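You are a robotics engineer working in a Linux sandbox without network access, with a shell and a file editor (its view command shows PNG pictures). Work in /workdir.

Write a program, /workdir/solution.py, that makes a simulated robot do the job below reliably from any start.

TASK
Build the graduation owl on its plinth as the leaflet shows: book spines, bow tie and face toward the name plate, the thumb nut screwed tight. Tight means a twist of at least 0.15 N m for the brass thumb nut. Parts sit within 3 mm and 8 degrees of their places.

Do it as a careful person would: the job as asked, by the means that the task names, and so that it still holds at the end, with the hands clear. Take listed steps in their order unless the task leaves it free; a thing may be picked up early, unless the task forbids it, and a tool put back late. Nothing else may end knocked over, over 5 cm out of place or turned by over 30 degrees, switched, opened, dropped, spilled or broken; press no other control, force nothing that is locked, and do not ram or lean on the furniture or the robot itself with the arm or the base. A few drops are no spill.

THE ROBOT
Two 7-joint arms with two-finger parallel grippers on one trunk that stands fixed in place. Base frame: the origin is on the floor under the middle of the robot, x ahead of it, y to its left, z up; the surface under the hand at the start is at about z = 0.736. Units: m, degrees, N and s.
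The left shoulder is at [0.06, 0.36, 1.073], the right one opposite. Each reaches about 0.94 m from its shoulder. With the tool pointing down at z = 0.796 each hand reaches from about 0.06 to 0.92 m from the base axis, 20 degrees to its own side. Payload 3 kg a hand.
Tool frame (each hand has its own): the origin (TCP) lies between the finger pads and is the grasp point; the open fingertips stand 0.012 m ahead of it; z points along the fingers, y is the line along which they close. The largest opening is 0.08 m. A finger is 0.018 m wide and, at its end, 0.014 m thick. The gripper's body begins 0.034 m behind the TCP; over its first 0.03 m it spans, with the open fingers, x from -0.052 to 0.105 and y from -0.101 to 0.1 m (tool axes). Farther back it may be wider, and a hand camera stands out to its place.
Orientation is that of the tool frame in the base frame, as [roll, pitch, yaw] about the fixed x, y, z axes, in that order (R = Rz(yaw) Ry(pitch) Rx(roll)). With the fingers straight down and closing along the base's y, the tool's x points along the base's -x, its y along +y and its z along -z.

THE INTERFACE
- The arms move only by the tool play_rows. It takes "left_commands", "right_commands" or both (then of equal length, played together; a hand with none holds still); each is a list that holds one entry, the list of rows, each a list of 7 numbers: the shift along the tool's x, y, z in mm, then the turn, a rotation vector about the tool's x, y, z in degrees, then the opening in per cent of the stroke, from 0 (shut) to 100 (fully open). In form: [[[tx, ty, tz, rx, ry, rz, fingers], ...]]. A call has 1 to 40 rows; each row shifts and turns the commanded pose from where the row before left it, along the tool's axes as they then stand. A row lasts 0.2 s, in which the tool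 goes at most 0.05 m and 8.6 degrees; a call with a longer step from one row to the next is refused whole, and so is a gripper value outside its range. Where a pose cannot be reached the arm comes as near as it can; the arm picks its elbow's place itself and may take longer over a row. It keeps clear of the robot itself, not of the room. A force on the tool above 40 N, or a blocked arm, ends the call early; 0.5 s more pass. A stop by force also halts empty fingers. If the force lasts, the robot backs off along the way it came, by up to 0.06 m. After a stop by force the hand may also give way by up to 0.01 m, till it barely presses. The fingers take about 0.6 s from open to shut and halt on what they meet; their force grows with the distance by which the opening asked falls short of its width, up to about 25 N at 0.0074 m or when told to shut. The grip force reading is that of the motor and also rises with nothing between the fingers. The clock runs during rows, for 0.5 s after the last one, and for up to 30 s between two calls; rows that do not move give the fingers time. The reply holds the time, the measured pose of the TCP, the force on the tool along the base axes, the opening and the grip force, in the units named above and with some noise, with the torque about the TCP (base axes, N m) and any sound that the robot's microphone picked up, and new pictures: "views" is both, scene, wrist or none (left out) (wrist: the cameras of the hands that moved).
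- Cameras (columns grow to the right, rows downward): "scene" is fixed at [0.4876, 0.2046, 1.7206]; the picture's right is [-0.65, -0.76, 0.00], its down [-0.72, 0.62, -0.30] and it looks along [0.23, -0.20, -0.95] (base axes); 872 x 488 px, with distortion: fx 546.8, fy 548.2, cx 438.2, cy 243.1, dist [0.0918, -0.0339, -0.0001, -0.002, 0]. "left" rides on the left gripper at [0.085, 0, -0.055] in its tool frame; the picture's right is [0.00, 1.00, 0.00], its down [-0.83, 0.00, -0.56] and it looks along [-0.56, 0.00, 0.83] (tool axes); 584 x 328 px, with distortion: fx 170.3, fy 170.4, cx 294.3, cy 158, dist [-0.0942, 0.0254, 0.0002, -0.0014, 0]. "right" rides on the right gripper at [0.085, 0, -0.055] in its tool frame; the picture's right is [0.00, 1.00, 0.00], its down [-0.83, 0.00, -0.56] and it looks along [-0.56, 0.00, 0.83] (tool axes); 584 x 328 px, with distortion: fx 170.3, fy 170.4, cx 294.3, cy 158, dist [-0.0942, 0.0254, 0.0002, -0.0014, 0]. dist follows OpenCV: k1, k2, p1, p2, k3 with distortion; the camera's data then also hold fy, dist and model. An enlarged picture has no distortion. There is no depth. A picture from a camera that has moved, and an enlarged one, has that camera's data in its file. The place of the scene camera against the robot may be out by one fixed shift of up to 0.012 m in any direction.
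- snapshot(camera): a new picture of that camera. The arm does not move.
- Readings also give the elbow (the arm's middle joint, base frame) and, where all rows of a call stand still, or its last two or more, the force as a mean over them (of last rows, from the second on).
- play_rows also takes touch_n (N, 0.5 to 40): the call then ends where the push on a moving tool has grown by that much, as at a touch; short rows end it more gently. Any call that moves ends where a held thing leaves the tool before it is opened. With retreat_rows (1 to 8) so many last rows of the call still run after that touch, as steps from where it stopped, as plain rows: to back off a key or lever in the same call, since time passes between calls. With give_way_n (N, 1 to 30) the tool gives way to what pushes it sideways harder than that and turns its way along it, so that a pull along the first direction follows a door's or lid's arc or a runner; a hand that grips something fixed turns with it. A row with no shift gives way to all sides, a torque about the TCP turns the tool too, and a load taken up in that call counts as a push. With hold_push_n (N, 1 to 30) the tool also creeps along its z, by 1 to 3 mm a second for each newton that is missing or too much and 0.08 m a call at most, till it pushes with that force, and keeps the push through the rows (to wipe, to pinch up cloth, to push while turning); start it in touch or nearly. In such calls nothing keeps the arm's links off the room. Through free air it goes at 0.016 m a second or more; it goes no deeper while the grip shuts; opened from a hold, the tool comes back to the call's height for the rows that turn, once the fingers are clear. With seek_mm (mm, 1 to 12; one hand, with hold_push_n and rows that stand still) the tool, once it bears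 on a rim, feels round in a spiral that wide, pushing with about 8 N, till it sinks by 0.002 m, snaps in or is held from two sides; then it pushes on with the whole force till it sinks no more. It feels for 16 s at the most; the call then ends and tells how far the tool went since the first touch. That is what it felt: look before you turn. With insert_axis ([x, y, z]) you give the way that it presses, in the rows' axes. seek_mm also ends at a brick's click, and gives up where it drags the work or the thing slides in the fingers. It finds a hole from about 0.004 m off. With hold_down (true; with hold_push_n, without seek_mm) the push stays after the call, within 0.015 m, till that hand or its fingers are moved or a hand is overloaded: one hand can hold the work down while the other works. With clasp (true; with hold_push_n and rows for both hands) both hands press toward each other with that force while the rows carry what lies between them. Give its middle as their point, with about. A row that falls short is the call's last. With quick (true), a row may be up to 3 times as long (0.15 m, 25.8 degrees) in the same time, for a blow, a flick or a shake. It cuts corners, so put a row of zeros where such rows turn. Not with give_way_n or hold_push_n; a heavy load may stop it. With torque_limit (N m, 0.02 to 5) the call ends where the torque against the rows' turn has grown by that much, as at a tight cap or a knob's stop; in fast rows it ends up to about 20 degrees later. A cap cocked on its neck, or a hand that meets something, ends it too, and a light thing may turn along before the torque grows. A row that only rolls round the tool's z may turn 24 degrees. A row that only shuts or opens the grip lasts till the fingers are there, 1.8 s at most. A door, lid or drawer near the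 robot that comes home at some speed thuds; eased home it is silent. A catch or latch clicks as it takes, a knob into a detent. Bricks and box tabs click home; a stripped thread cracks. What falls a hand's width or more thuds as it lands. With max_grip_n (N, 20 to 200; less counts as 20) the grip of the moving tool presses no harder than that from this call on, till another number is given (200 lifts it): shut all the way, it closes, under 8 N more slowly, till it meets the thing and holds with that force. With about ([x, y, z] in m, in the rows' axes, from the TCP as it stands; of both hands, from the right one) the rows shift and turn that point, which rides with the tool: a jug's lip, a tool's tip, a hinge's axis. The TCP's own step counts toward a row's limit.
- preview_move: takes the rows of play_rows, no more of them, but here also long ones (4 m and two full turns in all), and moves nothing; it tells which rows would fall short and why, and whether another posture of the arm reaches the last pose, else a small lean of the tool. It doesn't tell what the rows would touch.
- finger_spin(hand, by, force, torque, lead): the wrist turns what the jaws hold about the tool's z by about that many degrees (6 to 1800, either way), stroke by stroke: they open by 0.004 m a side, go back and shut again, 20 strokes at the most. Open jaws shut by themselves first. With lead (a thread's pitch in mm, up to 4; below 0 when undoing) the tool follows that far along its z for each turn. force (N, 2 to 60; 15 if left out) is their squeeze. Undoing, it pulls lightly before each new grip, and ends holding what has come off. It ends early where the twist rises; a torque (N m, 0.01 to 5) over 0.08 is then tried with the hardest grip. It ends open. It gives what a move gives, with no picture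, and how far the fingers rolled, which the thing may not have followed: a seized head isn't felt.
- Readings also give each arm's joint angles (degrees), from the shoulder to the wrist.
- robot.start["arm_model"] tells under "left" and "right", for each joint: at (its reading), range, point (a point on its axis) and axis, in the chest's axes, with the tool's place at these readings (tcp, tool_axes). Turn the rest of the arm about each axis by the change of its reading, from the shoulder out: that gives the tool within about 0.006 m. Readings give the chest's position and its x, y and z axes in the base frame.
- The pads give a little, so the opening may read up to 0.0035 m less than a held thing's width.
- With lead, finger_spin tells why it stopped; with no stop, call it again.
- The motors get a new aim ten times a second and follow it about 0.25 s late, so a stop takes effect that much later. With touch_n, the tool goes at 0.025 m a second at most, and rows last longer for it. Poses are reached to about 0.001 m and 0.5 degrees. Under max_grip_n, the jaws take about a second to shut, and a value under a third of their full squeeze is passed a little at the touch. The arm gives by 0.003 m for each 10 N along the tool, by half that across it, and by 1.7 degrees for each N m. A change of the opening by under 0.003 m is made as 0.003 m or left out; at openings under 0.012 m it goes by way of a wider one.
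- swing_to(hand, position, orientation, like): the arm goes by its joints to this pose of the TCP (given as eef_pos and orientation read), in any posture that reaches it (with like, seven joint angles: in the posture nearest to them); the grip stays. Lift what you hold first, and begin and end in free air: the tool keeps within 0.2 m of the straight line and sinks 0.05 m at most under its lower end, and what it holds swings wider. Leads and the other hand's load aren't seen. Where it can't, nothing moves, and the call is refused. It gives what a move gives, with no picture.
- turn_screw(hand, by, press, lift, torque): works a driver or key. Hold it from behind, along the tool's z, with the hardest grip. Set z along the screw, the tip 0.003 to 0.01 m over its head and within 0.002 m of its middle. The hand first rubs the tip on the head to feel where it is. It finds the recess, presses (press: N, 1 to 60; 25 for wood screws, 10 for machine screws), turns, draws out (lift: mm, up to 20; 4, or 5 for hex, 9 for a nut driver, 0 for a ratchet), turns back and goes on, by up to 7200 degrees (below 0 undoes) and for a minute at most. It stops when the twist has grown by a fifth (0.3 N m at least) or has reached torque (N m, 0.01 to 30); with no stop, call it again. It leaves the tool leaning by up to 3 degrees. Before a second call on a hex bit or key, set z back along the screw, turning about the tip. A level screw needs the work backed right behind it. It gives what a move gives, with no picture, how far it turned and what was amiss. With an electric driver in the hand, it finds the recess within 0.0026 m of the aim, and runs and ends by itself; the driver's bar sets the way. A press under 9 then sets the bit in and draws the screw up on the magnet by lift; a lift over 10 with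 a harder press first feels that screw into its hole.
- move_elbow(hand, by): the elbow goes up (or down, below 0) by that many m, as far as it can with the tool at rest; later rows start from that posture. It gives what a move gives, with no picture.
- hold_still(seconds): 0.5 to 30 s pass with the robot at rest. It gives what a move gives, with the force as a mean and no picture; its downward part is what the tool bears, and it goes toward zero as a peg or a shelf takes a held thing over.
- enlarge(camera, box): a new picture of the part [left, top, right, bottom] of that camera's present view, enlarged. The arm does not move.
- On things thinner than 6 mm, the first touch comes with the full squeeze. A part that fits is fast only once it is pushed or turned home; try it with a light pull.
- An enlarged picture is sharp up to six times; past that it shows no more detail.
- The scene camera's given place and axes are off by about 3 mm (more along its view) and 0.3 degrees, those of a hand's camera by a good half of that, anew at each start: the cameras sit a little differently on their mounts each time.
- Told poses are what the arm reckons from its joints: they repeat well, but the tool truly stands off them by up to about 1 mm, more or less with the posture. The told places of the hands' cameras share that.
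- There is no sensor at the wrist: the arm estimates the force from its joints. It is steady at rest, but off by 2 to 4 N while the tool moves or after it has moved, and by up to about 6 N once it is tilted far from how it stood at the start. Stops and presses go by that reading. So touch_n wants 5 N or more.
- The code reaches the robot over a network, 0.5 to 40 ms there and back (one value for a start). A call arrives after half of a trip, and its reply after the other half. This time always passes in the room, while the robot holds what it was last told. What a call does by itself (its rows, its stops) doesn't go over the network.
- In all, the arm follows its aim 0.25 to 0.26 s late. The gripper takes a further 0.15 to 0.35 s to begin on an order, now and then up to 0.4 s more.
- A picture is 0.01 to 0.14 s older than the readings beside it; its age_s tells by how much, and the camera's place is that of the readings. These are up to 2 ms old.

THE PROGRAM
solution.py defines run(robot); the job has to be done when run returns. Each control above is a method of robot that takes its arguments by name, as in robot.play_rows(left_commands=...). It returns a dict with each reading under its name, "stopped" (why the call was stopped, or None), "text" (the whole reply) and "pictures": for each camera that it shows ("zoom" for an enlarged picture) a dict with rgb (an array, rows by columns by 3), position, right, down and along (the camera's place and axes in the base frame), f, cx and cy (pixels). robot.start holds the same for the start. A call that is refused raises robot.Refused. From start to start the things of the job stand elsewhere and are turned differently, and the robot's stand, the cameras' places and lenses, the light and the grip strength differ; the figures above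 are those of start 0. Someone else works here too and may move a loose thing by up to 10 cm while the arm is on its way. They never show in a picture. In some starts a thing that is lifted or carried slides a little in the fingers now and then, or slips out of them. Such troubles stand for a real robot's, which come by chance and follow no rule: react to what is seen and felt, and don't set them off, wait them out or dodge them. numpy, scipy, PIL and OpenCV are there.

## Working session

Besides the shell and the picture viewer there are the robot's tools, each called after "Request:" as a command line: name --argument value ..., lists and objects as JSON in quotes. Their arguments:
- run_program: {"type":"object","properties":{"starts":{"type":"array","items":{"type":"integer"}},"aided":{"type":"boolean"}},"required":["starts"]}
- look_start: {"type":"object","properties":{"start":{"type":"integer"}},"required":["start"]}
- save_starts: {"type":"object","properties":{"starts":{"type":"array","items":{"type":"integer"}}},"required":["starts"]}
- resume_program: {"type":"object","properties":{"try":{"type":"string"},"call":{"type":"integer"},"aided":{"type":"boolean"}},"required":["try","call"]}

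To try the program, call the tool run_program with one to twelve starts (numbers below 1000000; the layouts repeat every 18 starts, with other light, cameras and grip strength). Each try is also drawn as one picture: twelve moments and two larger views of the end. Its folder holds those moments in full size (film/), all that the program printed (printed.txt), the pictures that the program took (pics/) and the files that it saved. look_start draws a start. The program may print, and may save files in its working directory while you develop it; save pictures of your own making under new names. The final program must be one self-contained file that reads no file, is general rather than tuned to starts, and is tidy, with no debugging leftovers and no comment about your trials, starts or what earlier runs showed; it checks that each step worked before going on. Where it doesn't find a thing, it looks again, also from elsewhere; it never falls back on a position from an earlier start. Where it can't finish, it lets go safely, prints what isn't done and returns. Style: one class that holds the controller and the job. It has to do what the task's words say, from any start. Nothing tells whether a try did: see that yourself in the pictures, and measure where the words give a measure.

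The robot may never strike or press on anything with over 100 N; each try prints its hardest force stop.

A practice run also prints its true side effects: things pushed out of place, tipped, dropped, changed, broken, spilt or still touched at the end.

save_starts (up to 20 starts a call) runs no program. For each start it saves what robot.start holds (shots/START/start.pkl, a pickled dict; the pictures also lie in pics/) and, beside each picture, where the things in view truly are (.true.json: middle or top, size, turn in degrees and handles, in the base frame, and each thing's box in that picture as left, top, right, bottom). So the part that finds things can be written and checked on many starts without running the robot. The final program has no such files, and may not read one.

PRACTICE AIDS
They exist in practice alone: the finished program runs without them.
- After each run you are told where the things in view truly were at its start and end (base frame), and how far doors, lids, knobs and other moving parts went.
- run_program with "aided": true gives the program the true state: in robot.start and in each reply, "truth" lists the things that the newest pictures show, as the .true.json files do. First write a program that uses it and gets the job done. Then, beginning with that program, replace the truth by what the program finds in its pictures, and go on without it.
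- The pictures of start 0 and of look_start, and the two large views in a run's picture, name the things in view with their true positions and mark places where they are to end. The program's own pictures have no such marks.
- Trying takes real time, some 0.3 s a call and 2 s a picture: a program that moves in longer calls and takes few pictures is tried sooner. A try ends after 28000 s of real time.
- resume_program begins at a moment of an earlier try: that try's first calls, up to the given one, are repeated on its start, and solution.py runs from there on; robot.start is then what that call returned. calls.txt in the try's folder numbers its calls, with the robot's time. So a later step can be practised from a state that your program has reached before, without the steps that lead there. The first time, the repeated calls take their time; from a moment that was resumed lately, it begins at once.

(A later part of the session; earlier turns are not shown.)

```bash
cd /workdir && cat src/d_find.py src/e_plan.py
```

```text
def settle(name, pose, table):
    """The resting pose that a measured pose is close to, else that pose itself."""
    form = SHAPES[name]
    up = max((pose[:3, :3] @ rest[2, :3] for rest in RESTS[name]), key=lambda axis: axis[2])
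    middle = placed(pose, form.middle[None])[0]
    flat = shift(*middle) @ turn(cross(up, Z), np.degrees(1)) @ shift(*-middle) @ pose
    over = placed(flat, form.corners)[:, 2].min() - table
    return shift(z=-over) @ flat if up[2] > 0.997 and abs(over) < 3 * MM else pose


def grade(form, pose, views, others, slack, reach=4 * MM, frame=np.eye(4)):
    """Fits a pose and rates it by its edges and its colours: about 1 to 1.7 for the real thing."""
    pose, share = fit(form, pose, views, slack, others, reach, frame)
    score, area = agreement(form, pose, views, others)
    return 1.5 * share + 0.6 * score / area, pose


def locate(name, guesses, views, others, span, form=None):
    """The best fit of a thing among rough guesses that may be off by span, and its grade."""
    form, tried, starts = form or SHAPES[name], [], []
    slack = (8, 8, 3, 12, 12, 20) if "wing" in name else (8, 8, 2, 1, 1, 20)
    ranked = sweep(form, guesses, views, span, others)
    for score, pose in ranked:
        if len(tried) < 6 and score > max(ranked[0][0] - 0.3, -0.3) and not any(near(pose, p, 1, 20) for p in starts):
            starts.append(pose)
            tried.append(grade(form, pose, views, others, slack, max(5 * MM, form.radius / 16)))
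    quality, pose = max(tried, key=lambda pair: pair[0], default=(-1, guesses[0]))
    if quality > 0.5 and name in LOOK_ALIKE:
        return grade(form, facing(name, form, pose, views, others)[0], views, others, slack)
    return quality, pose


def facing(name, form, pose, views, others):
    """Of the turns in which a thing looks much alike, the one that the views favour, and the
    area in square millimetres by which they do."""
    poses = [pose @ turn(Z, angle) for angle in range(0, 360, LOOK_ALIKE[name])]
    scores = [agreement(form, p, views, others, 70)[0] for p in poses]
    return poses[int(np.argmax(scores))], np.diff(sorted(scores))[-1] / MM ** 2


def ground_map(views, paint, height, stride=1):
    """For each view and each cell of the table, the likeness of a paint at that height, and
    whether the view shows the cell."""
    points = np.dstack([GRID[::stride, ::stride], np.full(GRID[::stride, ::stride].shape[:2], height)])
    pixels = [project(view, points) for view in views]
    return (np.array([painted(view, paint, p) for view, p in zip(views, pixels)]),
            np.array([unscreened(view, p) for view, p in zip(views, pixels)]))


def consensus(views, paint, height, stride=1):
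    like, seen = ground_map(views, paint, height, stride)
    return ((like * seen).sum(0) / np.maximum(seen.sum(0), min(2, len(views)))) ** 3


def table_height(views):
    """The height at which the views agree on the books, made exact by their edges."""
    books = [name for name in SHAPES if "book" in name]
    heights = np.arange(0.66, 0.84, 0.004)
    overlap = [sum(consensus(views, SHAPES[name].solids[0].paint, z, 2).sum() for name in books) for z in heights]
    rough, found = map_table(views, heights[np.argmax(overlap)] - 14 * MM), []
    for name in books:
        quality, pose = search(name, SHAPES[name], views, rough, {}, RESTS[name][:1])
        if quality > 0.5:
            quality, pose = grade(SHAPES[name], pose, views, (), (8, 8, 15, 0.2, 0.2, 5), 6 * MM)
            found += [pose[2, 3]] * bool(quality > FOUND)
    return float(np.median(found)) if found else None


def map_table(views, height):
    """The table's height and maps of it: what some view shows in its grey, what is bare table,
    what is bulky or lies off the table, and what is covered but has table before and beside it."""
    like, seen = ground_map(views, PAINT["table"], height)
    clear = (like * seen).max(0)
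    bulky = cv2.morphologyEx(np.uint8(clear < 0.5), cv2.MORPH_OPEN, np.ones((44, 44)))
    bulky = ndimage.binary_fill_holes(cv2.morphologyEx(bulky, cv2.MORPH_CLOSE, np.ones((44, 44))))
    patches = ndimage.label(widen(np.uint8(clear < 0.5), 12 * MM) == 0)[0]
    bare = widen(np.uint8(patches == 1 + np.bincount(patches.ravel(), minlength=2)[1:].argmax()), 12 * MM)
    covered = np.maximum.accumulate(bare, 0) & np.maximum.accumulate(bare[:, ::-1], 1)[:, ::-1] & ~bare
    return Record(z=height, clear=clear, bare=bare > 0, bulky=widen(np.uint8(bulky), 8 * MM) > 0,
                  covered=covered > 0)


def search(name, form, views, table, known, rests):
    """Looks for a thing all over the table, away from the known things."""
    seed = form.solids[0]
    centre = seed.corners.mean(0)
    radius = norm((seed.corners - centre)[:, :2], axis=1).max() / CELL
    like = consensus(views, seed.paint, table.z + np.median([placed(r, centre[None])[0, 2] for r in rests]))
    like[table.bulky] = 0
    others = [(SHAPES[other], pose) for other, pose in known.items()]
    like[widen(relief(others, below=table.z + 20 * MM), 10 * MM) > 0] = 0
    y, x = np.ogrid[-40:41, -40:41]
    ring = (abs(np.hypot(x, y) - radius - 4) < 2).astype(np.float32)
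    merit = (ndimage.gaussian_filter(like, 0.4 * radius) - cv2.filter2D(like, -1, ring / ring.sum())) \
        * cv2.filter2D(table.clear, -1, ring / ring.sum()) ** 2
    peaks = np.argwhere((merit == ndimage.maximum_filter(merit, 15)) & (merit > 0.02))
    best = (-1, None)
    for i, j in sorted(peaks, key=lambda peak: -merit[tuple(peak)])[:4]:
        closest = best_views(views, np.r_[GRID[i, j], table.z + 15 * MM])
        quality, pose = locate(name, turned_about(name, GRID[i, j], table.z, rests), closest, others, 11 * MM, form)
        middle = placed(pose, form.middle[None])
        if quality > best[0] and all(norm(placed(p, f.middle[None]) - middle) > 15 * MM for f, p in others):
            best = quality, pose
        if best[0] > SURE:
            break
    return best


def best_views(views, point, count=3):
    """The nearest views that show a point."""
    showing = [view for view in views if unscreened(view, project(view, point + box(1, 1, 1) * 15 * MM)).mean() > 0.7]
    return sorted(showing, key=lambda view: norm(view.position - point))[:count] or views[:1]


def turned_about(name, place, table, rests):
    """Poses of a thing in all its turns, with its main piece over a place on the table."""
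    centre = SHAPES[name].solids[0].corners.mean(0)
    poses = [turn(Z, yaw) @ rest for rest in rests
             for yaw in range(0, SYMMETRY.get(name, 360) if abs(rest[2, 2]) > 0.99 else 360, 15)]
    return [shift(*(place - placed(pose, centre[None])[0, :2]), table) @ pose for pose in poses]


def find_leaflet(views, table):
    """The leaflet at the back of the table, by the bright line along its foot, and the share of that line that shows."""
    pixels = [project(view, np.dstack([GRID, np.full(GRID.shape[:2], table.z + 4 * MM)])) for view in views]
    seen = np.array([unscreened(view, p) for view, p in zip(views, pixels)])
    light = (seen * [sample(view.rgb, p).min(-1) for view, p in zip(views, pixels)]).sum(0) / (seen.sum(0) + 1e-3)
    step = np.clip((np.roll(light, -2, 0) - np.roll(light, 2, 0)) / 0.12, 0, 1)
    step *= np.roll(table.bare, 5, 0) & (GRID[..., 0] > GRID[..., 0].mean())
    found = []
    for yaw in range(-110, -69):
        along, across, _ = np.moveaxis(np.dstack(np.mgrid[-40:41, -100:101, :1][..., 0]) @ turn(Z, yaw)[:3, :3], -1, 0)
        foot = np.clip(1 - abs(across), 0, 1) * np.where(abs(along) * CELL < 0.21, 1, -1) * CELL / 0.42
        match = cv2.filter2D(step, -1, foot, borderType=cv2.BORDER_CONSTANT)
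        place = GRID[np.unravel_index(match.argmax(), match.shape)]
        found.append((match.max(), shift(*place, table.z) @ turn(Z, yaw)))
    return max(found, key=lambda pair: pair[0])


def widen(heights, margin):
    size = 2 * int(round(margin / CELL)) + 1
    return cv2.dilate(heights, cv2.getStructuringElement(cv2.MORPH_ELLIPSE, (size, size)))


def relief(things, below=np.inf):
    """The height of (shape, pose) pairs over each cell of the table's grid; 0 where there is none."""
    heights = np.zeros(GRID.shape[:2], np.float32)
    pieces = [placed(pose, piece.corners) for form, pose in things for piece in form.solids]
    for corners in sorted(pieces, key=lambda c: c[:, 2].max()):
        if corners[:, 2].min() < below:
            cells = np.round((corners[:, 1::-1] - GRID[0, 0, ::-1]) / CELL * 16).astype(np.int32)
            cv2.fillConvexPoly(heights, cv2.convexHull(cells), float(corners[:, 2].max()), shift=4)
    return heights


# ---------------------------------------------------------------- reach and clearance

DOWN = turn(Y, 180)  # fingers down, the camera toward -x
SIDE = {"left": 1, "right": -1}
OTHER = {"left": "right", "right": "left"}
HIGH = 1.04  # a height of the tool that clears all that stands on the table
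PARK = {hand: shift(0.41, 0.38 * SIDE[hand], HIGH) @ DOWN for hand in HANDS}
PALM = shape(*hand_shape(0).solids[4:])
FOREARM = shape(solid("any", np.vstack([lathe([(50, -115), (50, 115)], 8)[:, [0, 2, 1]], lathe([(58, -390)], 8)]), 0))


def forearm_pose(shoulder, tools):
    """Where the forearm of an arm with its elbow up is for tool poses: at the wrist, y along
    the wrist's hinge and z pointing away from the elbow."""
    upper, lower = 0.3266, 0.3928
    axis = tools[..., :3, 2]
    hub = tools[..., :3, 3] - 0.207 * axis - shoulder
    hinge = unit(cross(Z, hub))
    for _ in range(6):
        wrist = hub - 0.088 * unit(cross(axis, hinge))
        span, plane = norm(wrist, axis=-1), unit(cross(Z, wrist))
        dip = np.arccos(np.clip((span ** 2 + lower ** 2 - upper ** 2) / (2 * span * lower), -1, 1)) + 0.2116
        along = unit(wrist) * np.cos(dip)[..., None] + unit(cross(plane, wrist)) * np.sin(dip)[..., None]
        straight = np.clip(dot(along, axis), 0, 1)[..., None] ** 2  # near a straight wrist the elbow helps out
        hinge = unit(cross(along, axis) + 0.8 * straight * plane + 0.3 * hinge)
    poses, across = np.array(tools), unit(cross(hinge, along))
    poses[..., :3, :] = np.stack([across, cross(along, across), along, wrist + shoulder], -1)
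    return poses


def crowding(hand, joints, wall):
    """How near joints are to the other hand at rest or to a wall on the left; over 1 is too near."""
    apart = norm(joints[..., :2] - PARK[OTHER[hand]][:2, 3], axis=-1)
    return np.maximum((0.45 - apart) / 0.17, (joints[..., 1] + 0.18 - wall) / 0.06)


def strain(hand, shoulder, tools, wall):
    """How hard tool poses are for an arm: 0 is easy, infinite is out of reach or crowded."""
    arm = forearm_pose(shoulder, tools)
    hinge, along, wrist = (arm[..., :3, k] for k in (1, 2, 3))
    axis, point = tools[..., :3, 2], tools[..., :3, 3]
    span, out = norm(wrist - shoulder, axis=-1), unit(cross(axis, hinge))
    twist = np.degrees(np.arccos(np.clip(dot(hinge, unit(cross(Z, wrist - shoulder))), -1, 1)))
    flex = np.degrees(np.arctan2(dot(cross(along, axis), hinge), dot(along, axis)))
    roll = SIDE[hand] * np.degrees(np.arctan2(-dot(tools[..., :3, 1], out), -dot(tools[..., :3, 0], out)))
    joints = np.array([point - 0.06 * axis, point - 0.207 * axis, wrist])
    used = [(span - 0.64) / 0.074, (0.4 - span) / 0.12, (twist - 45) / 85, (abs(flex - 73) - 48) / 50,
            (abs((roll + 225) % 360 - 180) - 120) / 36, crowding(hand, joints, wall).max(0)]
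    used = np.maximum(used, 0)
    cocked = np.maximum(axis[..., 2] - along[..., 2] + 0.05, 0) * np.maximum(dot(along, axis), 0)
    return np.where(used.max(0) < 1, (2 * used ** 3 + 6 * used ** 12).sum(0) + 9 * cocked, np.inf)


def kinematics(model, angles):
    """The tool's pose, and a point and the axis of each joint, for joint angles; in the chest's axes."""
    link, points, axes = np.eye(4), [], []
    for point, axis, angle in zip(np.array(model["point"]), np.array(model["axis"]), angles - model["at"]):
        points.append(link[:3, :3] @ point + link[:3, 3])
        axes.append(link[:3, :3] @ axis)
        link = link @ shift(*point) @ turn(axis, angle) @ shift(*-point)
    tool = shift(*model["tcp"])
    tool[:3, :3] = np.transpose(model["tool_axes"])
    return link @ tool, np.array(points), np.array(axes)


def rehearse(model, angles, way):
    """Follows tool poses with the least motion of the joints, as the arm does. Gives, for each pose,
    the miss, how near (in degrees) each joint is to its end, and the place of the elbow."""
    angles, (low, high) = np.array(angles, float), np.transpose(model["range"])
    misses, spare, elbows = [], [], []
    for goal in way:
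        for _ in range(3):
            tool, points, axes = kinematics(model, angles)
            rates = np.r_[cross(axes, tool[:3, 3] - points).T, 0.3 * axes.T]
            miss = np.r_[goal[:3, 3] - tool[:3, 3], 0.3 * np.radians(rotvec(goal @ inv(tool)))]
            angles += np.degrees(rates.T @ np.linalg.solve(rates @ rates.T + 2e-4 * np.eye(6), miss))
        misses.append(norm(miss))
        spare.append(np.minimum(angles - low, high - angles))
        elbows.append(points[3])
    return np.array(misses), np.array(spare), np.array(elbows)


def tilt_of(tool):
    """The turn about a level axis that leans the tool from straight down, as a rotation vector."""
    return unit(cross(-Z, tool[:3, 2])) * np.degrees(np.arccos(np.clip(-tool[2, 2], -1, 1)))


def swings(start, goal):
    """The two straight ways between tool poses, spinning one way round or the other, in small steps."""
    first, last = tilt_of(start), tilt_of(goal)
    upright = turn(-first) @ shift(*-start[:3, 3]) @ start
    short = rotvec(turn(-last) @ goal @ inv(upright))[2]
    for spin in (short, short - np.copysign(360, short)):
        count = 2 * int(max(gap(start, goal)[0] / 0.04, np.hypot(spin, norm(last - first)) / 7.5) + 1)
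        yield np.array([shift(*(start[:3, 3] + s * (goal[:3, 3] - start[:3, 3]))) @ turn(first + s * (last - first))
                        @ turn(Z, s * spin) @ upright for s in np.linspace(0, 1, count + 1)])


def summit(things):
    """The highest point of (shape, pose) pairs over each small patch of the table."""
    points = np.vstack([placed(pose, form.skin) for form, pose in things])
    points = points[np.argsort(-points[:, 2])]
    return points[np.unique(np.round(points[:, :2] / (2 * MM)) @ (1, 4096), return_index=True)[1]]


def rise_needed(things, cloud, floor, margin):
    """How far (shape, pose) pairs have to go up (below 0: may go down) to stay above a floor and
    above a cloud of points, keeping a margin."""
    need = -np.inf
    for form, pose in things:
        corners = placed(pose, form.corners)
        need = max(need, floor + margin - corners[:, 2].min())
        nearby = under(cloud, corners, margin)
        for piece in form.solids:
            points = under(nearby, placed(pose, piece.corners), margin)
            if len(points):
                normals = piece.planes[:, :3] @ pose[:3, :3].T
                slope = normals[:, 2:] + 1e-9
                meet = (normals @ (points - pose[:3, 3]).T + piece.planes[:, 3:] - margin) / slope
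                first, last = meet[slope[:, 0] > 0].max(0), meet[slope[:, 0] < 0].min(0)
                need = last.max(where=last > first, initial=need)
    return need


def under(cloud, corners, margin):
    low, high = corners.min(0) - margin, corners.max(0) + margin
    x, y = cloud[:, 0], cloud[:, 1]
    return cloud[(x > low[0]) & (x < high[0]) & (y > low[1]) & (y < high[1])]


# ---------------------------------------------------------------- grips and seats

def grip(yaw, lean, height, width, out=0.0, ahead=3.0, cost=0.0, skew=np.eye(4)):
    """A grip on a part. The fingers close along the part's y, turned by yaw, on a point at that
    height, out from its axis and ahead of the TCP. They lean about that line (above 0: the
    camera goes up). Opened, they clear its width."""
    pose = at(z=height) @ skew @ turn(Z, yaw) @ at(out) @ DOWN @ turn(Y, lean) @ at(z=-ahead)
    return Record(pose=pose, width=width, cost=cost + (lean < -20))


def pinches(height, width, skew):
    """Grips from all sides that are good only for moving a part to a better place."""
    return [grip(yaw, lean, height, width, cost=3, skew=skew) for yaw in (0, 180) for lean in range(0, 360, 20)]


def grips_for(name):
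    upper = [-70, -50, -32, -18, 0, 20, 35, 43, 50, 70]
    leans, axial = upper + [-90, 90] + [180 - lean for lean in upper], turn(X, 90)
    if "book" in name:
        length, width = np.ptp(SHAPES[name].corners, axis=0)[:2] / MM
        sides = [(0, width, 31, 0, 0), (90, length, 17, 3, 1)][:1 + (length < 77)]
        return [grip(yaw + half, lean, 8, span, out, ahead, cost) for yaw, span, end, ahead, cost in sides
                for half in (0, 180) for lean in leans for out in (-end, 0, end) if out * lean * (180 - lean) >= 0]
    if name == "body":
        return pinches(26, 52, axial) + [grip(yaw, lean, 30 if abs(lean) < 90 else 24, 55, 0, 4, abs(lean) / 100)
                                         for yaw in range(0, 360, 20) for lean in leans]
    if name == "head":
        return pinches(20, 40, axial) + [grip(yaw + half, lean, 22, 56, 0, 4, 2 * (abs(yaw) > 20) + abs(lean) / 100)
                                         for half in (90, 270) for yaw in (0, 16, -16, 60, -60) for lean in leans]
    if name == "collar":
        return ([grip(yaw + half, lean, 6, 27.2) for half in (90, 270) for yaw in (0, 14, -14, 28, -28) for lean in leans]
                + [grip(yaw, lean, 6, 42, cost=3, skew=at(y=-7.4)) for yaw in (0, 180) for lean in leans]
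                + pinches(6, 12, axial))
    if name == "mortarboard":
        return [grip(yaw, lean, 14, 56, out, cost=abs(lean) / 100) for yaw in range(0, 360, 90) for lean in leans
                for out in (-17, 0, 17) if out * lean * (180 - lean) > 0 or not out]
    if name == "tassel":
        return [grip(yaw + half, lean, 3, 20.8, -0.15 * np.sign(lean) * max(0, 45 - abs(lean)),
                     cost=min(abs(lean) / 15, 5) + abs(yaw) / 100) for half in (0, 180)
                for yaw in (0, 20, -20, 40, -40) for lean in range(-180, 180, 15)] + pinches(3, 6, axial)
    if name == "nut":
        return pinches(7.5, 15, axial) + [grip(yaw, lean, 5, 25) for yaw in range(0, 360, 15) for lean in leans]
    if name == "plinth":
        return [grip(yaw, lean, height, width, 0, 2, cost + abs(lean) / 30) for yaw in range(0, 360, 90)
                for lean in (-40, -20, 0, 20, 40) for height, width, cost in ((168, 10, 0), (178, 10, 15), (194, 5, 30))]
    skews = [(np.eye(4), 0)] + [(turn(axis, 15), 3) for axis in (X, -X, Z, -Z)]
    return ([grip(yaw, lean, 29.4, 36, out * (abs(lean) > 30), 4, cost, skew)
             for yaw, out in ((0, 2), (180, -2)) for lean in range(-114, 121, 12) for skew, cost in skews]
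            + pinches(37, 20.4, at(-6.8) @ turn(Z, 90)) + pinches(23.3, 46.3, axial))


def clear_of_table(name, grips):
    """The grips, and raised copies of those whose fingertips would touch the table as the part rests on it."""
    keep, ups = (1.5 if name == "tassel" or "wing" in name else 2.5) * MM, np.array(RESTS[name])[:, 2]
    for grip in grips:
        tips = placed(grip.pose, box(9.5, grip.width / 2, (-6.5, 12)) * MM)
        lifts = np.maximum(0, keep - (tips @ ups[:, :3].T).min(0) - ups[:, 3])
        _, tilted, steep = (ups[:, :3] @ grip.pose[:3, :3]).T
        offered = (steep < -0.55) & (abs(tilted) < 0.1)
        for lift in {tuple(lift) for lift in (lifts[:, None] * ups[:, :3] + 0.0)[offered]} or [(0, 0, 0)]:
            yield Record(pose=shift(*lift) @ grip.pose, width=grip.width, cost=grip.cost)


GRIPS = {name: list(clear_of_table(name, grips_for(name))) for name in SHAPES if name not in ("leaflet", "stand")}
HOOKS = [turn(Z, yaw) @ at(SLOT - TAB, 0, -BRIDGE) for yaw in (0, 180)]  # wings in a pair of slots
SEATS = {  # the parts' places on the plinth, in the leaflet's order
    "red book": [at(z=14)], "green book": [at(z=30)], "blue book": [at(z=46)], "body": [at(z=62)],
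    "wing": [at(z=114) @ hook for hook in HOOKS], "second wing": [at(z=114) @ hook for hook in HOOKS],
    "collar": [at(z=114)], "head": [at(z=126)],
    "mortarboard": [at(z=166) @ turn(Z, yaw) for yaw in range(0, 360, 90)],
    "tassel": [at(z=182) @ turn(Z, -20)],
    "nut": [at(z=188) @ turn(Z, yaw) for yaw in range(0, 360, 30)],
}
FALLS = dict.fromkeys(("wing", "second wing", "tassel", "nut"), 0.3)  # the fall in mm that costs 1, else 3
PLAY = {"wing": 10, "second wing": 10, "nut": 20}  # by how many degrees a seated part may seem to be off, else 7
REGRIP = 7  # what it costs to put a thing down and grip it anew
OWL = {name: seats[name == "second wing"] for name, seats in SEATS.items()}


@lru_cache(None)
def seating_grips(name):
    """The grips by which a part can be taken all the way to its place on the owl."""
    before = list(OWL)[:list(OWL).index(name)]
    cloud = summit([(SHAPES["plinth"], np.eye(4))] + [(SHAPES[part], OWL[part]) for part in before])
    return [grip for grip in GRIPS[name] if (name != "nut" or grip.pose[2, 2] < -0.999) and all(
        rise_needed([(hand_shape(min(80, round(grip.width + extra))), OWL[name] @ grip.pose)], cloud, 0, MM)
        < 2 * FALLS.get(name, 3) * MM for extra in (0, 12))]


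def makeshift_grips(name, pose, table):
    """Grips straight across a part as it lies, down to the table, for when no proper grip is free."""
    skin = placed(pose, SHAPES[name].skin)
    for yaw in range(0, 360, 15):
        frame = shift(*skin.mean(0)[:2], table) @ turn(Z, yaw)
        x, y, _ = placed(inv(frame), skin).T / MM
        low, high = np.percentile(y[abs(x) < 9.5], (0, 100))
        for lean in (-30, 0, 25, 45) * bool(high - low < 70):
            height = 1.5 - placed(DOWN @ turn(Y, lean), box(9.5, 0, 12))[:, 2].min()
            middle = inv(pose) @ frame @ at(0, (low + high) / 2, height)
            yield grip(0, lean, 0, high - low, 0, 0, (high - low) / 5, middle)


def slips_over(form, place, grip):
    """Whether the open hand can come down to a grip, and go up from it, without meeting the thing itself."""
    jaws = hand_shape(min(80, round(grip.width + 8)))
    return rise_needed([(jaws, place @ grip.pose)], placed(place, form.skin), 0, 0.5 * MM) <= 0


def cheapest_route(first, stops, last, gripping):
    """The cheapest chain of grips from a start over up to three stops to an end. first holds a cost
    for each grip, stops and last a row of them for each place. Gives the cost and, for each
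    move, the grip and the place at which it ends."""
    holding, links = [first], []
    for _ in range(3 if len(stops) else 0):
        arrive = holding[-1] + stops
        leave = arrive.min(1)[:, None] + stops + gripping + REGRIP
        holding.append(leave.min(0))
        links.append((arrive.argmin(1), leave.argmin(0)))
    totals = np.array(holding)[:, None] + last
    moves, end, choice = np.unravel_index(totals.argmin(), totals.shape)
    route = [(choice, end)]
    for came_with, came_from in reversed(links[:moves]):
        stop = came_from[route[0][0]]
        route.insert(0, (came_with[stop], stop))
    return totals.min(), route
```

```bash
cd /workdir && sed -n 1,480p src/f_job.py
```

```text
# ---------------------------------------------------------------- the job

STATIONS = [[(0.55, 0.33), (0.68, 0.2), (0.55, -0.28), (0.68, -0.08), (0.55, 0.02)],
            [(0.72, -0.24), (0.52, -0.12), (0.73, 0.07), (0.52, 0.16), (0.72, 0.34), (0.58, 0.48)]]
POST_MARKS = [box(6, 6, (176, POST)) * MM, box(55, 42, (0, 14)) * MM]  # what to zoom in on
SLOT_MARKS = [box(22, 12, (52.5, 53)) * MM]
HOOK_MARKS = [box(24, (-42, -18), (58.5, 59)) * MM]
STILL = [0.0] * 6
TOUCH = 9  # N
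SNUG, TWIST = 0.05, 0.22  # N m: the nut has come down; it is tight, with a margin
PITCH, FLAT = 1, 45  # mm a turn of the thread; degrees from one flat of the nut to the next
PRESS = 8  # mm by which the hand is sent too low, to press with about 16 N
LOOK_AHEAD = {"red book": 4, "wing": 7, "head": 4}  # for how many parts the plinth is placed before a step
UNCHECKED = 1.5  # the cost that a grip at a place is taken to have until it has been worked out
AWKWARD = 40  # the cost of a plan above which things are rearranged first


class OwlBuilder:
    """Moves the arms, keeps track of the things and builds the owl. A step that fails raises RuntimeError."""

    def __init__(self, robot):
        self.robot, self.reading, self.troubles = robot, robot.start, (RuntimeError, robot.Refused)
        self.chest = shift(*robot.start["chest position"])
        self.arms = {hand: Record(model=model, shoulder=self.chest[:3, 3] + model["point"][1], aim=self.tool(hand),
                                  jaws=80, picture=None, mount=None, offset=np.zeros(3), tint=None)
                     for hand, model in robot.start["arm_model"].items() if hand in HANDS}
        self.known = {}  # poses of the things
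        self.built = {}  # poses of the mounted parts on the plinth
        self.handled = set()  # things that have been in a hand
        self.suspects = set()  # things that have been looked for anew in this step
        self.tried = Counter()  # how often each grip has been tried in this step
        self.owl = SHAPES["plinth"]  # the plinth and the mounted parts as one shape
        self.tight = False
        self.held = None
        self.table = None
        self.wall = 0.55  # the room is free at least this far to the left
        self.sites = []  # places where the table is known to be, since things have lain there
        self.clutter = np.zeros((0, 3))
        self.seats = dict(SEATS)

    # ------------------------------------------------------------ moving

    def tool(self, hand):
        pose = shift(*self.reading[hand + "_eef_pos"])
        pose[:3, :3] = Rotation.from_euler("xyz", self.reading[hand + "_orientation"], degrees=True).as_matrix()
        return pose

    def opening(self, hand):
        return self.reading[hand + "_opening"] / MM

    def effort(self, hand, tools):
        return strain(hand, self.arms[hand].shoulder, tools, self.wall)

    def play(self, hand, rows, **options):
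        """Plays rows of shifts and turns, with the opening that the fingers are meant to have."""
        rows = [[float(value) for value in (*row, self.arms[hand].jaws / 0.8)] for row in rows]
        for first in range(0, len(rows), 40):
            self.reading = self.robot.play_rows(**{hand + "_commands": [rows[first:first + 40]]}, **options)
            if self.reading["stopped"]:
                break

    def follow(self, hand, path, pace=45, **options):
        """Moves a hand along poses, by at most pace millimetres a row. Tells whether it got there."""
        arm = self.arms[hand]
        poses = [blend(arm.aim, self.tool(hand), 0.5) if len(path) else arm.aim]
        for goal in path:
            start, (way, angle) = poses[-1], gap(poses[-1], goal)
            count = int(max(way / (pace * MM), angle / 8.4)) + 1
            poses += [blend(start, goal, (k + 1) / count) for k in range(count)]
        steps = [inv(a) @ b for a, b in zip(poses, poses[1:])]
        self.play(hand, [[*step[:3, 3] / MM, *rotvec(step)] for step in steps] + [STILL] * 2, **options)
        arrived = not self.reading["stopped"] and near(self.tool(hand), poses[-1], 4 * MM, 3)
        arm.aim = poses[-1] if arrived else self.tool(hand)
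        if self.held:
            self.note(self.held.name, self.tool(self.held.hand) @ self.held.pose)
            if "left the tool" in str(self.reading["stopped"]) or self.opening(self.held.hand) < 0.5 * self.held.width:
                name, self.held = self.held.name, None
                self.forget(name)
                raise RuntimeError(f"the {name} has slipped out of the hand")
        return arrived

    def reach(self, hand, path, **options):
        if not self.follow(hand, path, **options):
            raise RuntimeError(f"the {hand} hand did not get there ({self.reading['stopped'] or 'out of reach'})")

    def set_jaws(self, hand, opening):
        self.arms[hand].jaws = min(opening, 80)
        for _ in range(3):
            before = self.opening(hand)
            self.follow(hand, [])
            if min(abs(self.opening(hand) - other) for other in (before, self.arms[hand].jaws)) < 1.5:
                return

    def arm_at(self, hand, tool, opening):
        return [(hand_shape(min(round(opening), 80)), tool), (FOREARM, forearm_pose(self.arms[hand].shoulder, tool))]

    def headroom(self, hand, tools, margin=12 * MM):
        """For each tool pose, the lowest height over it at which the arm and its load are clear."""
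        if not self.table:
            return np.full(len(tools), HIGH)
        cloud, load = self.cloud(self.held and self.held.name), [self.held] * bool(self.held)
        opening = max(self.opening(hand), self.arms[hand].jaws)
        return np.array([tool[2, 3] + max(0, rise_needed(
            self.arm_at(hand, tool, opening) + [(SHAPES[held.name], tool @ held.pose) for held in load],
            cloud, self.table.z, margin)) for tool in tools])

    def toil(self, hand, way):
        """What it costs an arm to follow tool poses from its present posture."""
        miss, spare, elbows = rehearse(self.arms[hand].model, self.reading[hand + "_joint angles"], inv(self.chest) @ way)
        joints = np.array([placed(self.chest, elbows), way[:, :3, 3], way[:, :3, 3] - 0.207 * way[:, :3, 2]])
        crowded = crowding(hand, joints, self.wall).max(0)
        if crowded.max() > max(1.2, crowded[0] + 0.1):
            return np.inf
        return len(way) / 15 + miss.max() / (3 * MM) + max(0, 10 - spare.min()) / 4

    def best_way(self, hand, goal):
        """The easiest of a few ways from where a hand is to a pose, and its cost."""
        options = []
        for way in swings(self.tool(hand), goal):
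            bowed = way.copy()
            bowed[:, :2, 3] += (np.sin(np.linspace(0, np.pi, len(way)))[:, None] ** 2
                                * ((0.62, 0.2 * SIDE[hand]) - way[len(way) // 2, :2, 3]))
            options += [(self.toil(hand, way[::2]), way), (self.toil(hand, bowed[::2]) + 1 + 40 / len(way), bowed)]
            if options[0][0] < 2.5:
                break
        return min(options, key=lambda option: option[0])

    def travel(self, hand, goal):
        """Takes a hand to a pose over all that is in the way; the other hand makes room."""
        if goal is not PARK[hand]:
            self.park(OTHER[hand])
        cost, way = self.best_way(hand, goal)
        if cost > 10:
            self.unwind(hand)
            cost, way = self.best_way(hand, goal)
        if cost > 30:
            raise RuntimeError(f"the {hand} hand has no free way")
        floor = ndimage.maximum_filter1d(self.headroom(hand, way), 5)
        way[:, 2, 3] = np.minimum(np.maximum.accumulate(floor), np.maximum.accumulate(floor[::-1])[::-1])
        self.reach(hand, [way[0], *way[::2], way[-1], goal], pace=40 if way[:, 1, 3].max() < self.wall - 0.16 else 20)
        self.raise_elbow(hand)

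    def unwind(self, hand):
        """Lifts a hand and swings its arm back into the posture that it started in."""
        self.follow(hand, [shift(z=HIGH + 0.03 - self.tool(hand)[2, 3]) @ self.tool(hand)])
        if self.tool(hand)[2, 3] > HIGH - 0.04:
            self.reading = self.robot.swing_to(hand=hand, position=[0.56, 0.22 * SIDE[hand], HIGH + 0.03],
                                               orientation=[180, 0, 180], like=self.arms[hand].model["at"])
            self.arms[hand].aim = self.tool(hand)

    def raise_elbow(self, hand):
        """Brings an elbow that has swung far to a side back up, while the wrist is well bent."""
        angles = np.array(self.reading[hand + "_joint angles"])
        points = kinematics(self.arms[hand].model, angles)[1]
        line, elbow = points[4] - points[1], points[3] - points[1]
        if unit(cross(line, elbow)) @ unit(cross(line, Z)) < 0.9 and angles[5] > 35:
            with suppress(self.robot.Refused):
                self.reading = self.robot.move_elbow(hand=hand, by=0.25)
            self.follow(hand, [self.arms[hand].aim])

    def park(self, hand):
        if not near(self.tool(hand), PARK[hand], 0.02, 10):
            self.travel(hand, PARK[hand])

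    # ------------------------------------------------------------ looking

    def things(self, *but):
        return [(SHAPES[name], pose) for name, pose in self.known.items() if name not in but]

    def single_out(self, name):
        """The shape of a loose thing, and all the other things; the plinth takes its parts along."""
        return (self.owl, self.things(name, *self.built)) if name == "plinth" else (SHAPES.get(name), self.things(name))

    def cloud(self, but):
        """The tops of all that is on the table but for one loose thing."""
        return np.vstack([summit(self.single_out(but)[1]), self.clutter])

    def view(self, hand, picture, palette=PALETTE):
        arm, tool = self.arms[hand], self.tool(hand)
        screens = [(fingers_shape(round(self.opening(hand))), tool)]
        return make_view(picture, tool[:3, :3] @ arm.offset, screens, arm.tint, palette)

    def overview(self, hand, sharp=True):
        """All that a hand's camera sees."""
        tiles = [self.robot.enlarge(camera=hand, box=[x, y, x + 220, y + 124])["pictures"]["zoom"]
                 for y in (0, 112) for x in (0, 182, 364) if sharp]
        return self.view(hand, panorama(self.robot.snapshot(camera=hand)["pictures"][hand], tiles))

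    def pixels(self, hand, tool, points):
        """Where points lie in the whole picture of a hand's camera, for a pose of its tool."""
        arm = self.arms[hand]
        rays = placed(inv(tool @ shift(*arm.offset) @ arm.mount), points)
        rays[:, 2] = np.maximum(rays[:, 2], 0.4 * norm(rays, axis=1))
        return lens(arm.picture, rays)

    def zoom(self, hand, points, palette=GLARE):
        """An enlarged view of the surroundings of some points."""
        size = np.array(self.arms[hand].picture["rgb"].shape[1::-1])
        pixels = np.clip(self.pixels(hand, self.tool(hand), points), 0, size)
        extent = size * np.clip(((np.ptp(pixels, axis=0) * 1.1 + 16) / size).max(), 0.17, 1)
        corner = np.clip((pixels.min(0) + pixels.max(0) - extent) / 2, 0, size - extent)
        frame = [int(value) for value in (*corner, *(corner + extent))]
        picture = self.robot.enlarge(camera=hand, box=frame)["pictures"]["zoom"]
        return self.view(hand, dict(picture, rgb=unclipped(picture["rgb"])), palette)

    def close_up(self, hand, name, palette=GLARE):
        return self.zoom(hand, placed(self.known[name], SHAPES[name].corners), palette)

    def calibrate(self, hand):
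        """Learns how a camera sits on its hand from where it sees the fingertips."""
        arm = self.arms[hand]
        self.set_jaws(hand, 24)
        arm.picture, tool = self.robot.snapshot(camera=hand)["pictures"][hand], self.tool(hand)
        camera = np.eye(4)
        camera[:3] = np.transpose([arm.picture[key] for key in ("right", "down", "along", "position")])
        arm.mount, arm.tint = inv(tool) @ camera, make_view(panorama(arm.picture)).tint
        pads = pad_shape(self.opening(hand))
        view = self.zoom(hand, placed(tool, pads.corners))
        view.screens = []
        seen, share = max((fit(pads, tool @ at(0, y, z), [view], (3, 3, 3, 0.01, 0.01, 0.01), reach=3 * MM)
                           for y in (-2, 0, 2) for z in (-2, 0, 2)), key=lambda pair: pair[1])
        if share > 0.2:
            arm.offset = -(inv(tool) @ seen)[:3, 3]
        self.set_jaws(hand, 80)

    def note(self, name, pose):
        """Keeps a measured pose; the mounted parts go with the plinth."""
        self.known[name] = pose
        if name in self.built:
            self.built[name] = inv(self.known["plinth"]) @ pose
        self.known.update({part: self.known["plinth"] @ seat for part, seat in self.built.items()})

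    def forget(self, name):
        for lost in [name, *(self.built if name == "plinth" else ())]:
            self.known.pop(lost, None)

    def note_resting(self, name, pose):
        """Keeps a pose measured from close by. An untouched book corrects the height of the table and of all on it."""
        rise = pose[2, 3] - self.table.z
        if "book" in name and name not in self.handled and abs(rise) < 12 * MM:
            for other, place in list(self.known.items()):
                if abs(placed(place, SHAPES[other].corners)[:, 2].min() - self.table.z) < 0.1 * MM:
                    self.note(other, shift(z=rise) @ place)
            self.table.z += rise
        self.note(name, settle(name, pose, self.table.z))

    def survey(self, *wanted):
        """Looks over the table till the wanted things are found, from more places if need be."""
        views = []
        for stations in STATIONS:
            for x, y in stations:
                hand = self.held.hand if self.held else "left" if y > 0.05 else "right"
                if np.isfinite(self.effort(hand, shift(x, y, HIGH) @ DOWN)):
                    self.arms[hand].jaws = 0 if self.held else 80
                    self.travel(hand, shift(x, y, HIGH) @ DOWN)
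                    if self.arms[hand].picture is None:
                        self.calibrate(hand)
                    views.append(self.overview(hand))
                    views[-1].screens += [(SHAPES[self.held.name], self.known[self.held.name])] if self.held else []
            height, rough = (self.table.z, False) if self.table else (table_height(views), True)
            if height is None:
                continue
            self.table = map_table(views, height)
            doubtful = self.identify(views)
            self.note_room(doubtful)
            for name in [name for name in self.known if "book" in name and rough][:1] + doubtful:
                self.examine(name)
            if all(name in self.known for name in ("plinth", *wanted)):
                return
        if "plinth" not in self.known:
            raise RuntimeError("the plinth is not to be seen")

    def identify(self, views):
        """Finds the things in views of the table. Gives those that want a closer look."""
        doubtful = []
        for name in set(self.known) - {"leaflet", self.held and self.held.name, *self.built}:
            (form, others), pose = self.single_out(name), self.known[name]
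            closest = best_views(views, pose[:3, 3])
            if norm(closest[0].position - pose[:3, 3]) < 0.48:
                quality, pose = grade(form, pose, closest, others, (3, 3, 0.01, 0.01, 0.01, 5))
                self.note(name, pose)
                if quality < FOUND:
                    self.forget(name)
        for name in SHAPES:
            if name not in self.known and name not in self.built:
                quality, pose = self.find(name, views)
                if quality > FAINT:
                    form, others = self.single_out(name)
                    pose, lead = facing(name, form, pose, views, others) if name in LOOK_ALIKE else (pose, np.inf)
                    self.note(name, settle(name, pose, self.table.z))
                    doubtful += [name] * bool(name != "leaflet" and (quality < 0.95 or lead < 200))
        return doubtful

    def find(self, name, views):
        """The best candidate for a thing and its grade."""
        if name == "leaflet":
            return find_leaflet(views, self.table)
        (form, others), found, guesses = self.single_out(name), [(-1, None)], []
        if name == "tassel" and "stand" in self.known:
            guesses += [self.known["stand"] @ PEG @ turn(Z, yaw) for yaw in range(0, 360, 10)]
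        if name in self.handled and name in SEATS and "plinth" in self.known:
            step = 10 if name == "tassel" else 180 if "wing" in name else 90
            guesses += [self.known["plinth"] @ turn(Z, yaw) @ OWL[name] @ at(z=4 * (name == "nut"))
                        for yaw in range(0, SYMMETRY.get(name, 360), step)]
        if guesses:
            found.append(locate(name, guesses, best_views(views, guesses[-1][:3, 3], 5), others, 3 * MM))
        for rests, handicap in ((RESTS[name][:1], 0), (RESTS[name][1:], 0.1)):
            if rests and max(quality for quality, _ in found) < (SURE if name in self.handled else FOUND + 0.05):
                quality, pose = search(name, form, views, self.table, self.known, rests)
                found.append((quality - handicap, pose))
        return max(found, key=lambda pair: pair[0])

    def note_room(self, doubtful):
        """Takes what covers the table and is none of the known things for a low obstacle, higher
        in its middle, and the room for free to a little beyond the things that are sure."""
        unknown = self.table.covered & (widen(relief(self.things()), 15 * MM) == 0)
        unknown = ndimage.binary_opening(unknown, np.ones((9, 9)))
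        heights = np.where(ndimage.distance_transform_edt(unknown) * CELL > 28 * MM, 50, 32)
        self.clutter = np.dstack([GRID, self.table.z + heights * MM])[unknown][::3]
        for form, pose in self.things("leaflet", *doubtful):
            if pose[2, 3] < self.table.z + 0.05:
                self.wall = max(self.wall, placed(pose, form.corners)[:, 1].max() + 0.23)
                self.sites.append(pose[:2, 3])

    def hidden(self, hand, tool, points, *but):
        """The share of some points that a hand's camera would not see from a pose of its tool."""
        arm = self.arms[hand]
        things = [(fingers_shape(round(self.opening(hand))), tool), *self.things(*but, self.held and self.held.name)]
        if self.held:
            things.append((SHAPES[self.held.name], tool @ self.held.pose))
        eye, pixels = (tool @ arm.mount)[:3, 3], self.pixels(hand, tool, points)
        outside = ((pixels < 10) | (pixels > np.array(arm.picture["rgb"].shape[1::-1]) - 10)).any(1)
        return (outside | (cast(things, eye, points - eye)[0] < 0.99)).mean()

    def look_at(self, name, bearing, dip=45):
        """A close view of a thing, as nearly as can be from a bearing in its own axes or the opposite one."""
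        form, pose = SHAPES[name], self.known[name]
        points, middle = placed(pose, form.corners), placed(pose, form.middle[None])[0]
        wanted, options = (level(pose) @ turn(Z, bearing))[:3, 1], []
        for hand in [self.held.hand] if self.held else HANDS:
            arm = self.arms[hand]
            back = shift(*-placed(arm.mount, np.array([(0, -0.2, 1)]) * (0.12 + 1.3 * form.radius))[0])
            tools = np.array([shift(*middle) @ turn(Z, yaw) @ DOWN @ turn(Y, dip - 67) @ back for yaw in range(0, 360, 15)])
            tools = tools[np.isfinite(self.effort(hand, tools))]
            for tool, height in zip(tools, self.headroom(hand, tools, 20 * MM)):
                rise = height - tool[2, 3]
                tool = shift(z=rise) @ tool
                options.append((self.effort(hand, tool) + 4 * abs(tool[:3, 1] @ wanted) + 30 * rise
                                + 10 * self.hidden(hand, tool, points, name, *self.built)
                                + 3 * gap(tool, arm.aim)[0] + gap(tool, arm.aim)[1] / 100, hand, tool))
        cost, hand, tool = min(options, key=lambda option: option[0], default=(np.inf, None, None))
        if not np.isfinite(cost):
            return []
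        self.travel(hand, tool)
        return [self.close_up(hand, name, PALETTE)]

    def examine(self, name):
        """Measures a thing from two sides, and forgets it if it is not there."""
        views = self.look_at(name, 30) + self.look_at(name, -30)
        if not views:
            return
        form, pose = SHAPES[name], self.known[name]
        guesses = [pose @ turn(Z, yaw) for yaw in (-20, 0, 20)]
        if "wing" in name or name == "collar":
            guesses += turned_about(name, placed(pose, form.solids[0].corners).mean(0)[:2], self.table.z, RESTS[name])
        quality, pose = locate(name, guesses, views, self.things(name), 6 * MM)
        if quality < FOUND:
            self.forget(name)
        else:
            self.note_resting(name, pose)

    def measure(self, name, views, slack=(4, 4, 1, 0.5, 0.5, 10), turns=(0,)):
        """Measures a thing near its known place."""
        form, others = SHAPES[name], self.things(name)
        starts = [self.known[name] @ turn(Z, yaw) for yaw in turns]
        quality, pose = max((grade(form, start, views, others, slack) for start in starts), key=lambda pair: pair[0])
        if quality < SURE:
            start = sweep(form, starts, views, 10 * MM, others)[0][1]
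            quality, pose = max((quality, pose), grade(form, start, views, others, slack), key=lambda pair: pair[0])
        if quality < FOUND:
            raise RuntimeError(f"the {name} is not where it was")
        self.note(name, pose)

    def check_surroundings(self, hand, point):
        """Makes sure that the loose things round a point have not been moved."""
        view = self.overview(hand, sharp=False)
        for name in set(self.known) - {"leaflet", *self.built, *self.suspects}:
            (form, others), pose = self.single_out(name), self.known[name]
            score, area = colour_score(form, pose, view, box(1, 1, 0)[::2] * 2 * MM, others)
            if norm(pose[:3, 3] - point) < 0.22 and area > form.radius ** 2 / 3 and score.max() < -0.3 * area:
                if grade(form, pose, [self.close_up(hand, name)], others, (3, 3, 1, 1, 1, 5))[0] < FOUND / 2:
                    self.suspects.add(name)
                    raise RuntimeError(f"the {name} is not where it was")

    def screened(self, hand, tool, name, pose):
        """The share of a thing at a pose that other things hide from a hand's camera."""
        eye, skin = (tool @ self.arms[hand].mount)[:3, 3], SHAPES[name].skin
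        return (cast(self.single_out(name)[1], eye, placed(pose, skin[::len(skin) // 150]) - eye)[0] < 0.95).mean()

    def check_grasp(self):
        """Measures the thing in the hand. Tells whether it has stayed put since the last look."""
        held = self.held
        form, tool, others = SHAPES[held.name], self.tool(held.hand), self.things(held.name)
        if self.screened(held.hand, tool, held.name, tool @ held.pose) > 0.4:
            return True
        views = [self.close_up(held.hand, held.name)]

        def attempt(start, slack):
            quality, pose = grade(form, tool @ start, views, others, slack, 3 * MM, tool)
            return quality, inv(tool) @ pose

        quality, pose = attempt(held.prior, (1, 1, 1, 1.5, 3, 2))
        if quality < held.quality - 0.15 or not near(pose, held.prior, 1.5 * MM, 3):
            sinks = [shift(*-tool[2, :3] * depth * MM) for depth in (0, 4, 8)]
            starts = [pose] + [sink @ turn(Y, angle) @ held.prior for sink in sinks for angle in (-24, -12, 0, 12, 24)]
            loose, slid = max((attempt(start, (4, 1, 4, 4, 12, 4)) for start in starts), key=lambda pair: pair[0])
            if loose > max(quality, FOUND - 0.1) + 0.1:
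                quality, pose, held.prior = loose, slid, slid
        held.quality = quality
        if quality < FAINT:
            raise RuntimeError(f"the {held.name} has turned in the hand")
        tip, degrees = (at(TAB, 0, 30), 6) if "wing" in held.name else (np.eye(4), 2.5)
        steady, held.pose = near(pose @ tip, held.pose @ tip, 1.2 * MM, degrees), pose
        self.note(held.name, tool @ pose)
        return steady

    def sight(self, over, name, marks):
        """Measures a thing from two places beside a pose of the loaded hand, with the same turn of
        the hand, and then takes the hand there. Each of the marks is a set of points to zoom in on."""
        hand, views, rays = self.held.hand, [], []
        tool, spot = over @ inv(self.held.pose), placed(self.known[name], marks[0])
        tools = np.array([shift(*move * MM) @ tool for move in lathe([(35, 15), (60, 15), (85, 25), (60, 50)], 12)])
        tools[:, 2, 3] = self.headroom(hand, tools)
        eyes = (tools @ self.arms[hand].mount)[:, :3, 3] - spot.mean(0)
        costs = (self.effort(hand, tools) + 20 * norm(eyes, axis=1)
                 + [15 * self.hidden(hand, option, spot, name) for option in tools])
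        for _ in range(2):
            best = np.argmin(costs + sum(12 * np.maximum(0.7 - norm(unit(eyes) - ray, axis=1), 0) for ray in rays))
            rays.append(unit(eyes[best]))
            self.travel(hand, tools[best])
            for mark in marks:
                views.append(self.zoom(hand, placed(self.known[name], mark)))
                views[-1].screens.append((SHAPES[self.held.name], self.known[self.held.name]))
        self.measure(name, views, (3, 3, 2, 0.2, 0.2, 4))
        self.check_grasp()
        return views

    # ------------------------------------------------------------ planning

    def elbow_room(self, hand, tool, width, cloud):
        """What it costs to have the hand at a pose among other things, and how wide it may open there."""
        for cost, extra, margin in ((0, 14, 7), (2, 11, 4), (5, 8, 1.5)):
            if rise_needed(self.arm_at(hand, tool, width + extra), cloud, self.table.z - margin * MM, margin * MM) <= 0:
                return cost, width + extra
        return np.inf, width + extra

    def fall(self, hand, tool, width, cloud, margin=3):
        """How far above a pose the hand has to stop and let go, to keep its palm clear by a margin."""
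        return max(0, rise_needed([(PALM, tool)], cloud, self.table.z, margin * MM), *(
            rise_needed(self.arm_at(hand, tool, opening), cloud, self.table.z, MM) for opening in (width, width + 12)))

    def contortion(self, hand, tool):
        """What it costs an arm to come down to a tool pose from its first posture; 0 if no joint nears its end."""
        model, over, best = self.arms[hand].model, at(z=100) @ tool, np.inf
        for way in swings(self.chest @ kinematics(model, np.array(model["at"]))[0], over):
            miss, spare, _ = rehearse(model, model["at"], inv(self.chest) @ [*way[::2], blend(over, tool, 0.5), tool])
            best = min(best, max(0, miss[-3:].max() / MM - 2) + max(0, 4 - spare[-3:, 3:].min()))
            if not best:
                break
        return best

    def free_spots(self, name, count):
        """Well spread, handy places on the bare table with room for a thing."""
        own = widen(relief([(SHAPES[name], self.known[name])]), 8 * MM) > 0
        taken = relief(self.single_out(name)[1]) > 0
        room = ndimage.distance_transform_edt((self.table.bare | own & (not self.held)) & ~taken) * CELL
        merit = np.minimum(room, 0.09) - 0.25 * abs(GRID[..., 0] - 0.66) - 0.08 * abs(GRID[..., 1])
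        merit -= norm(GRID - np.clip(GRID, np.min(self.sites, 0), np.max(self.sites, 0)), axis=-1)
```

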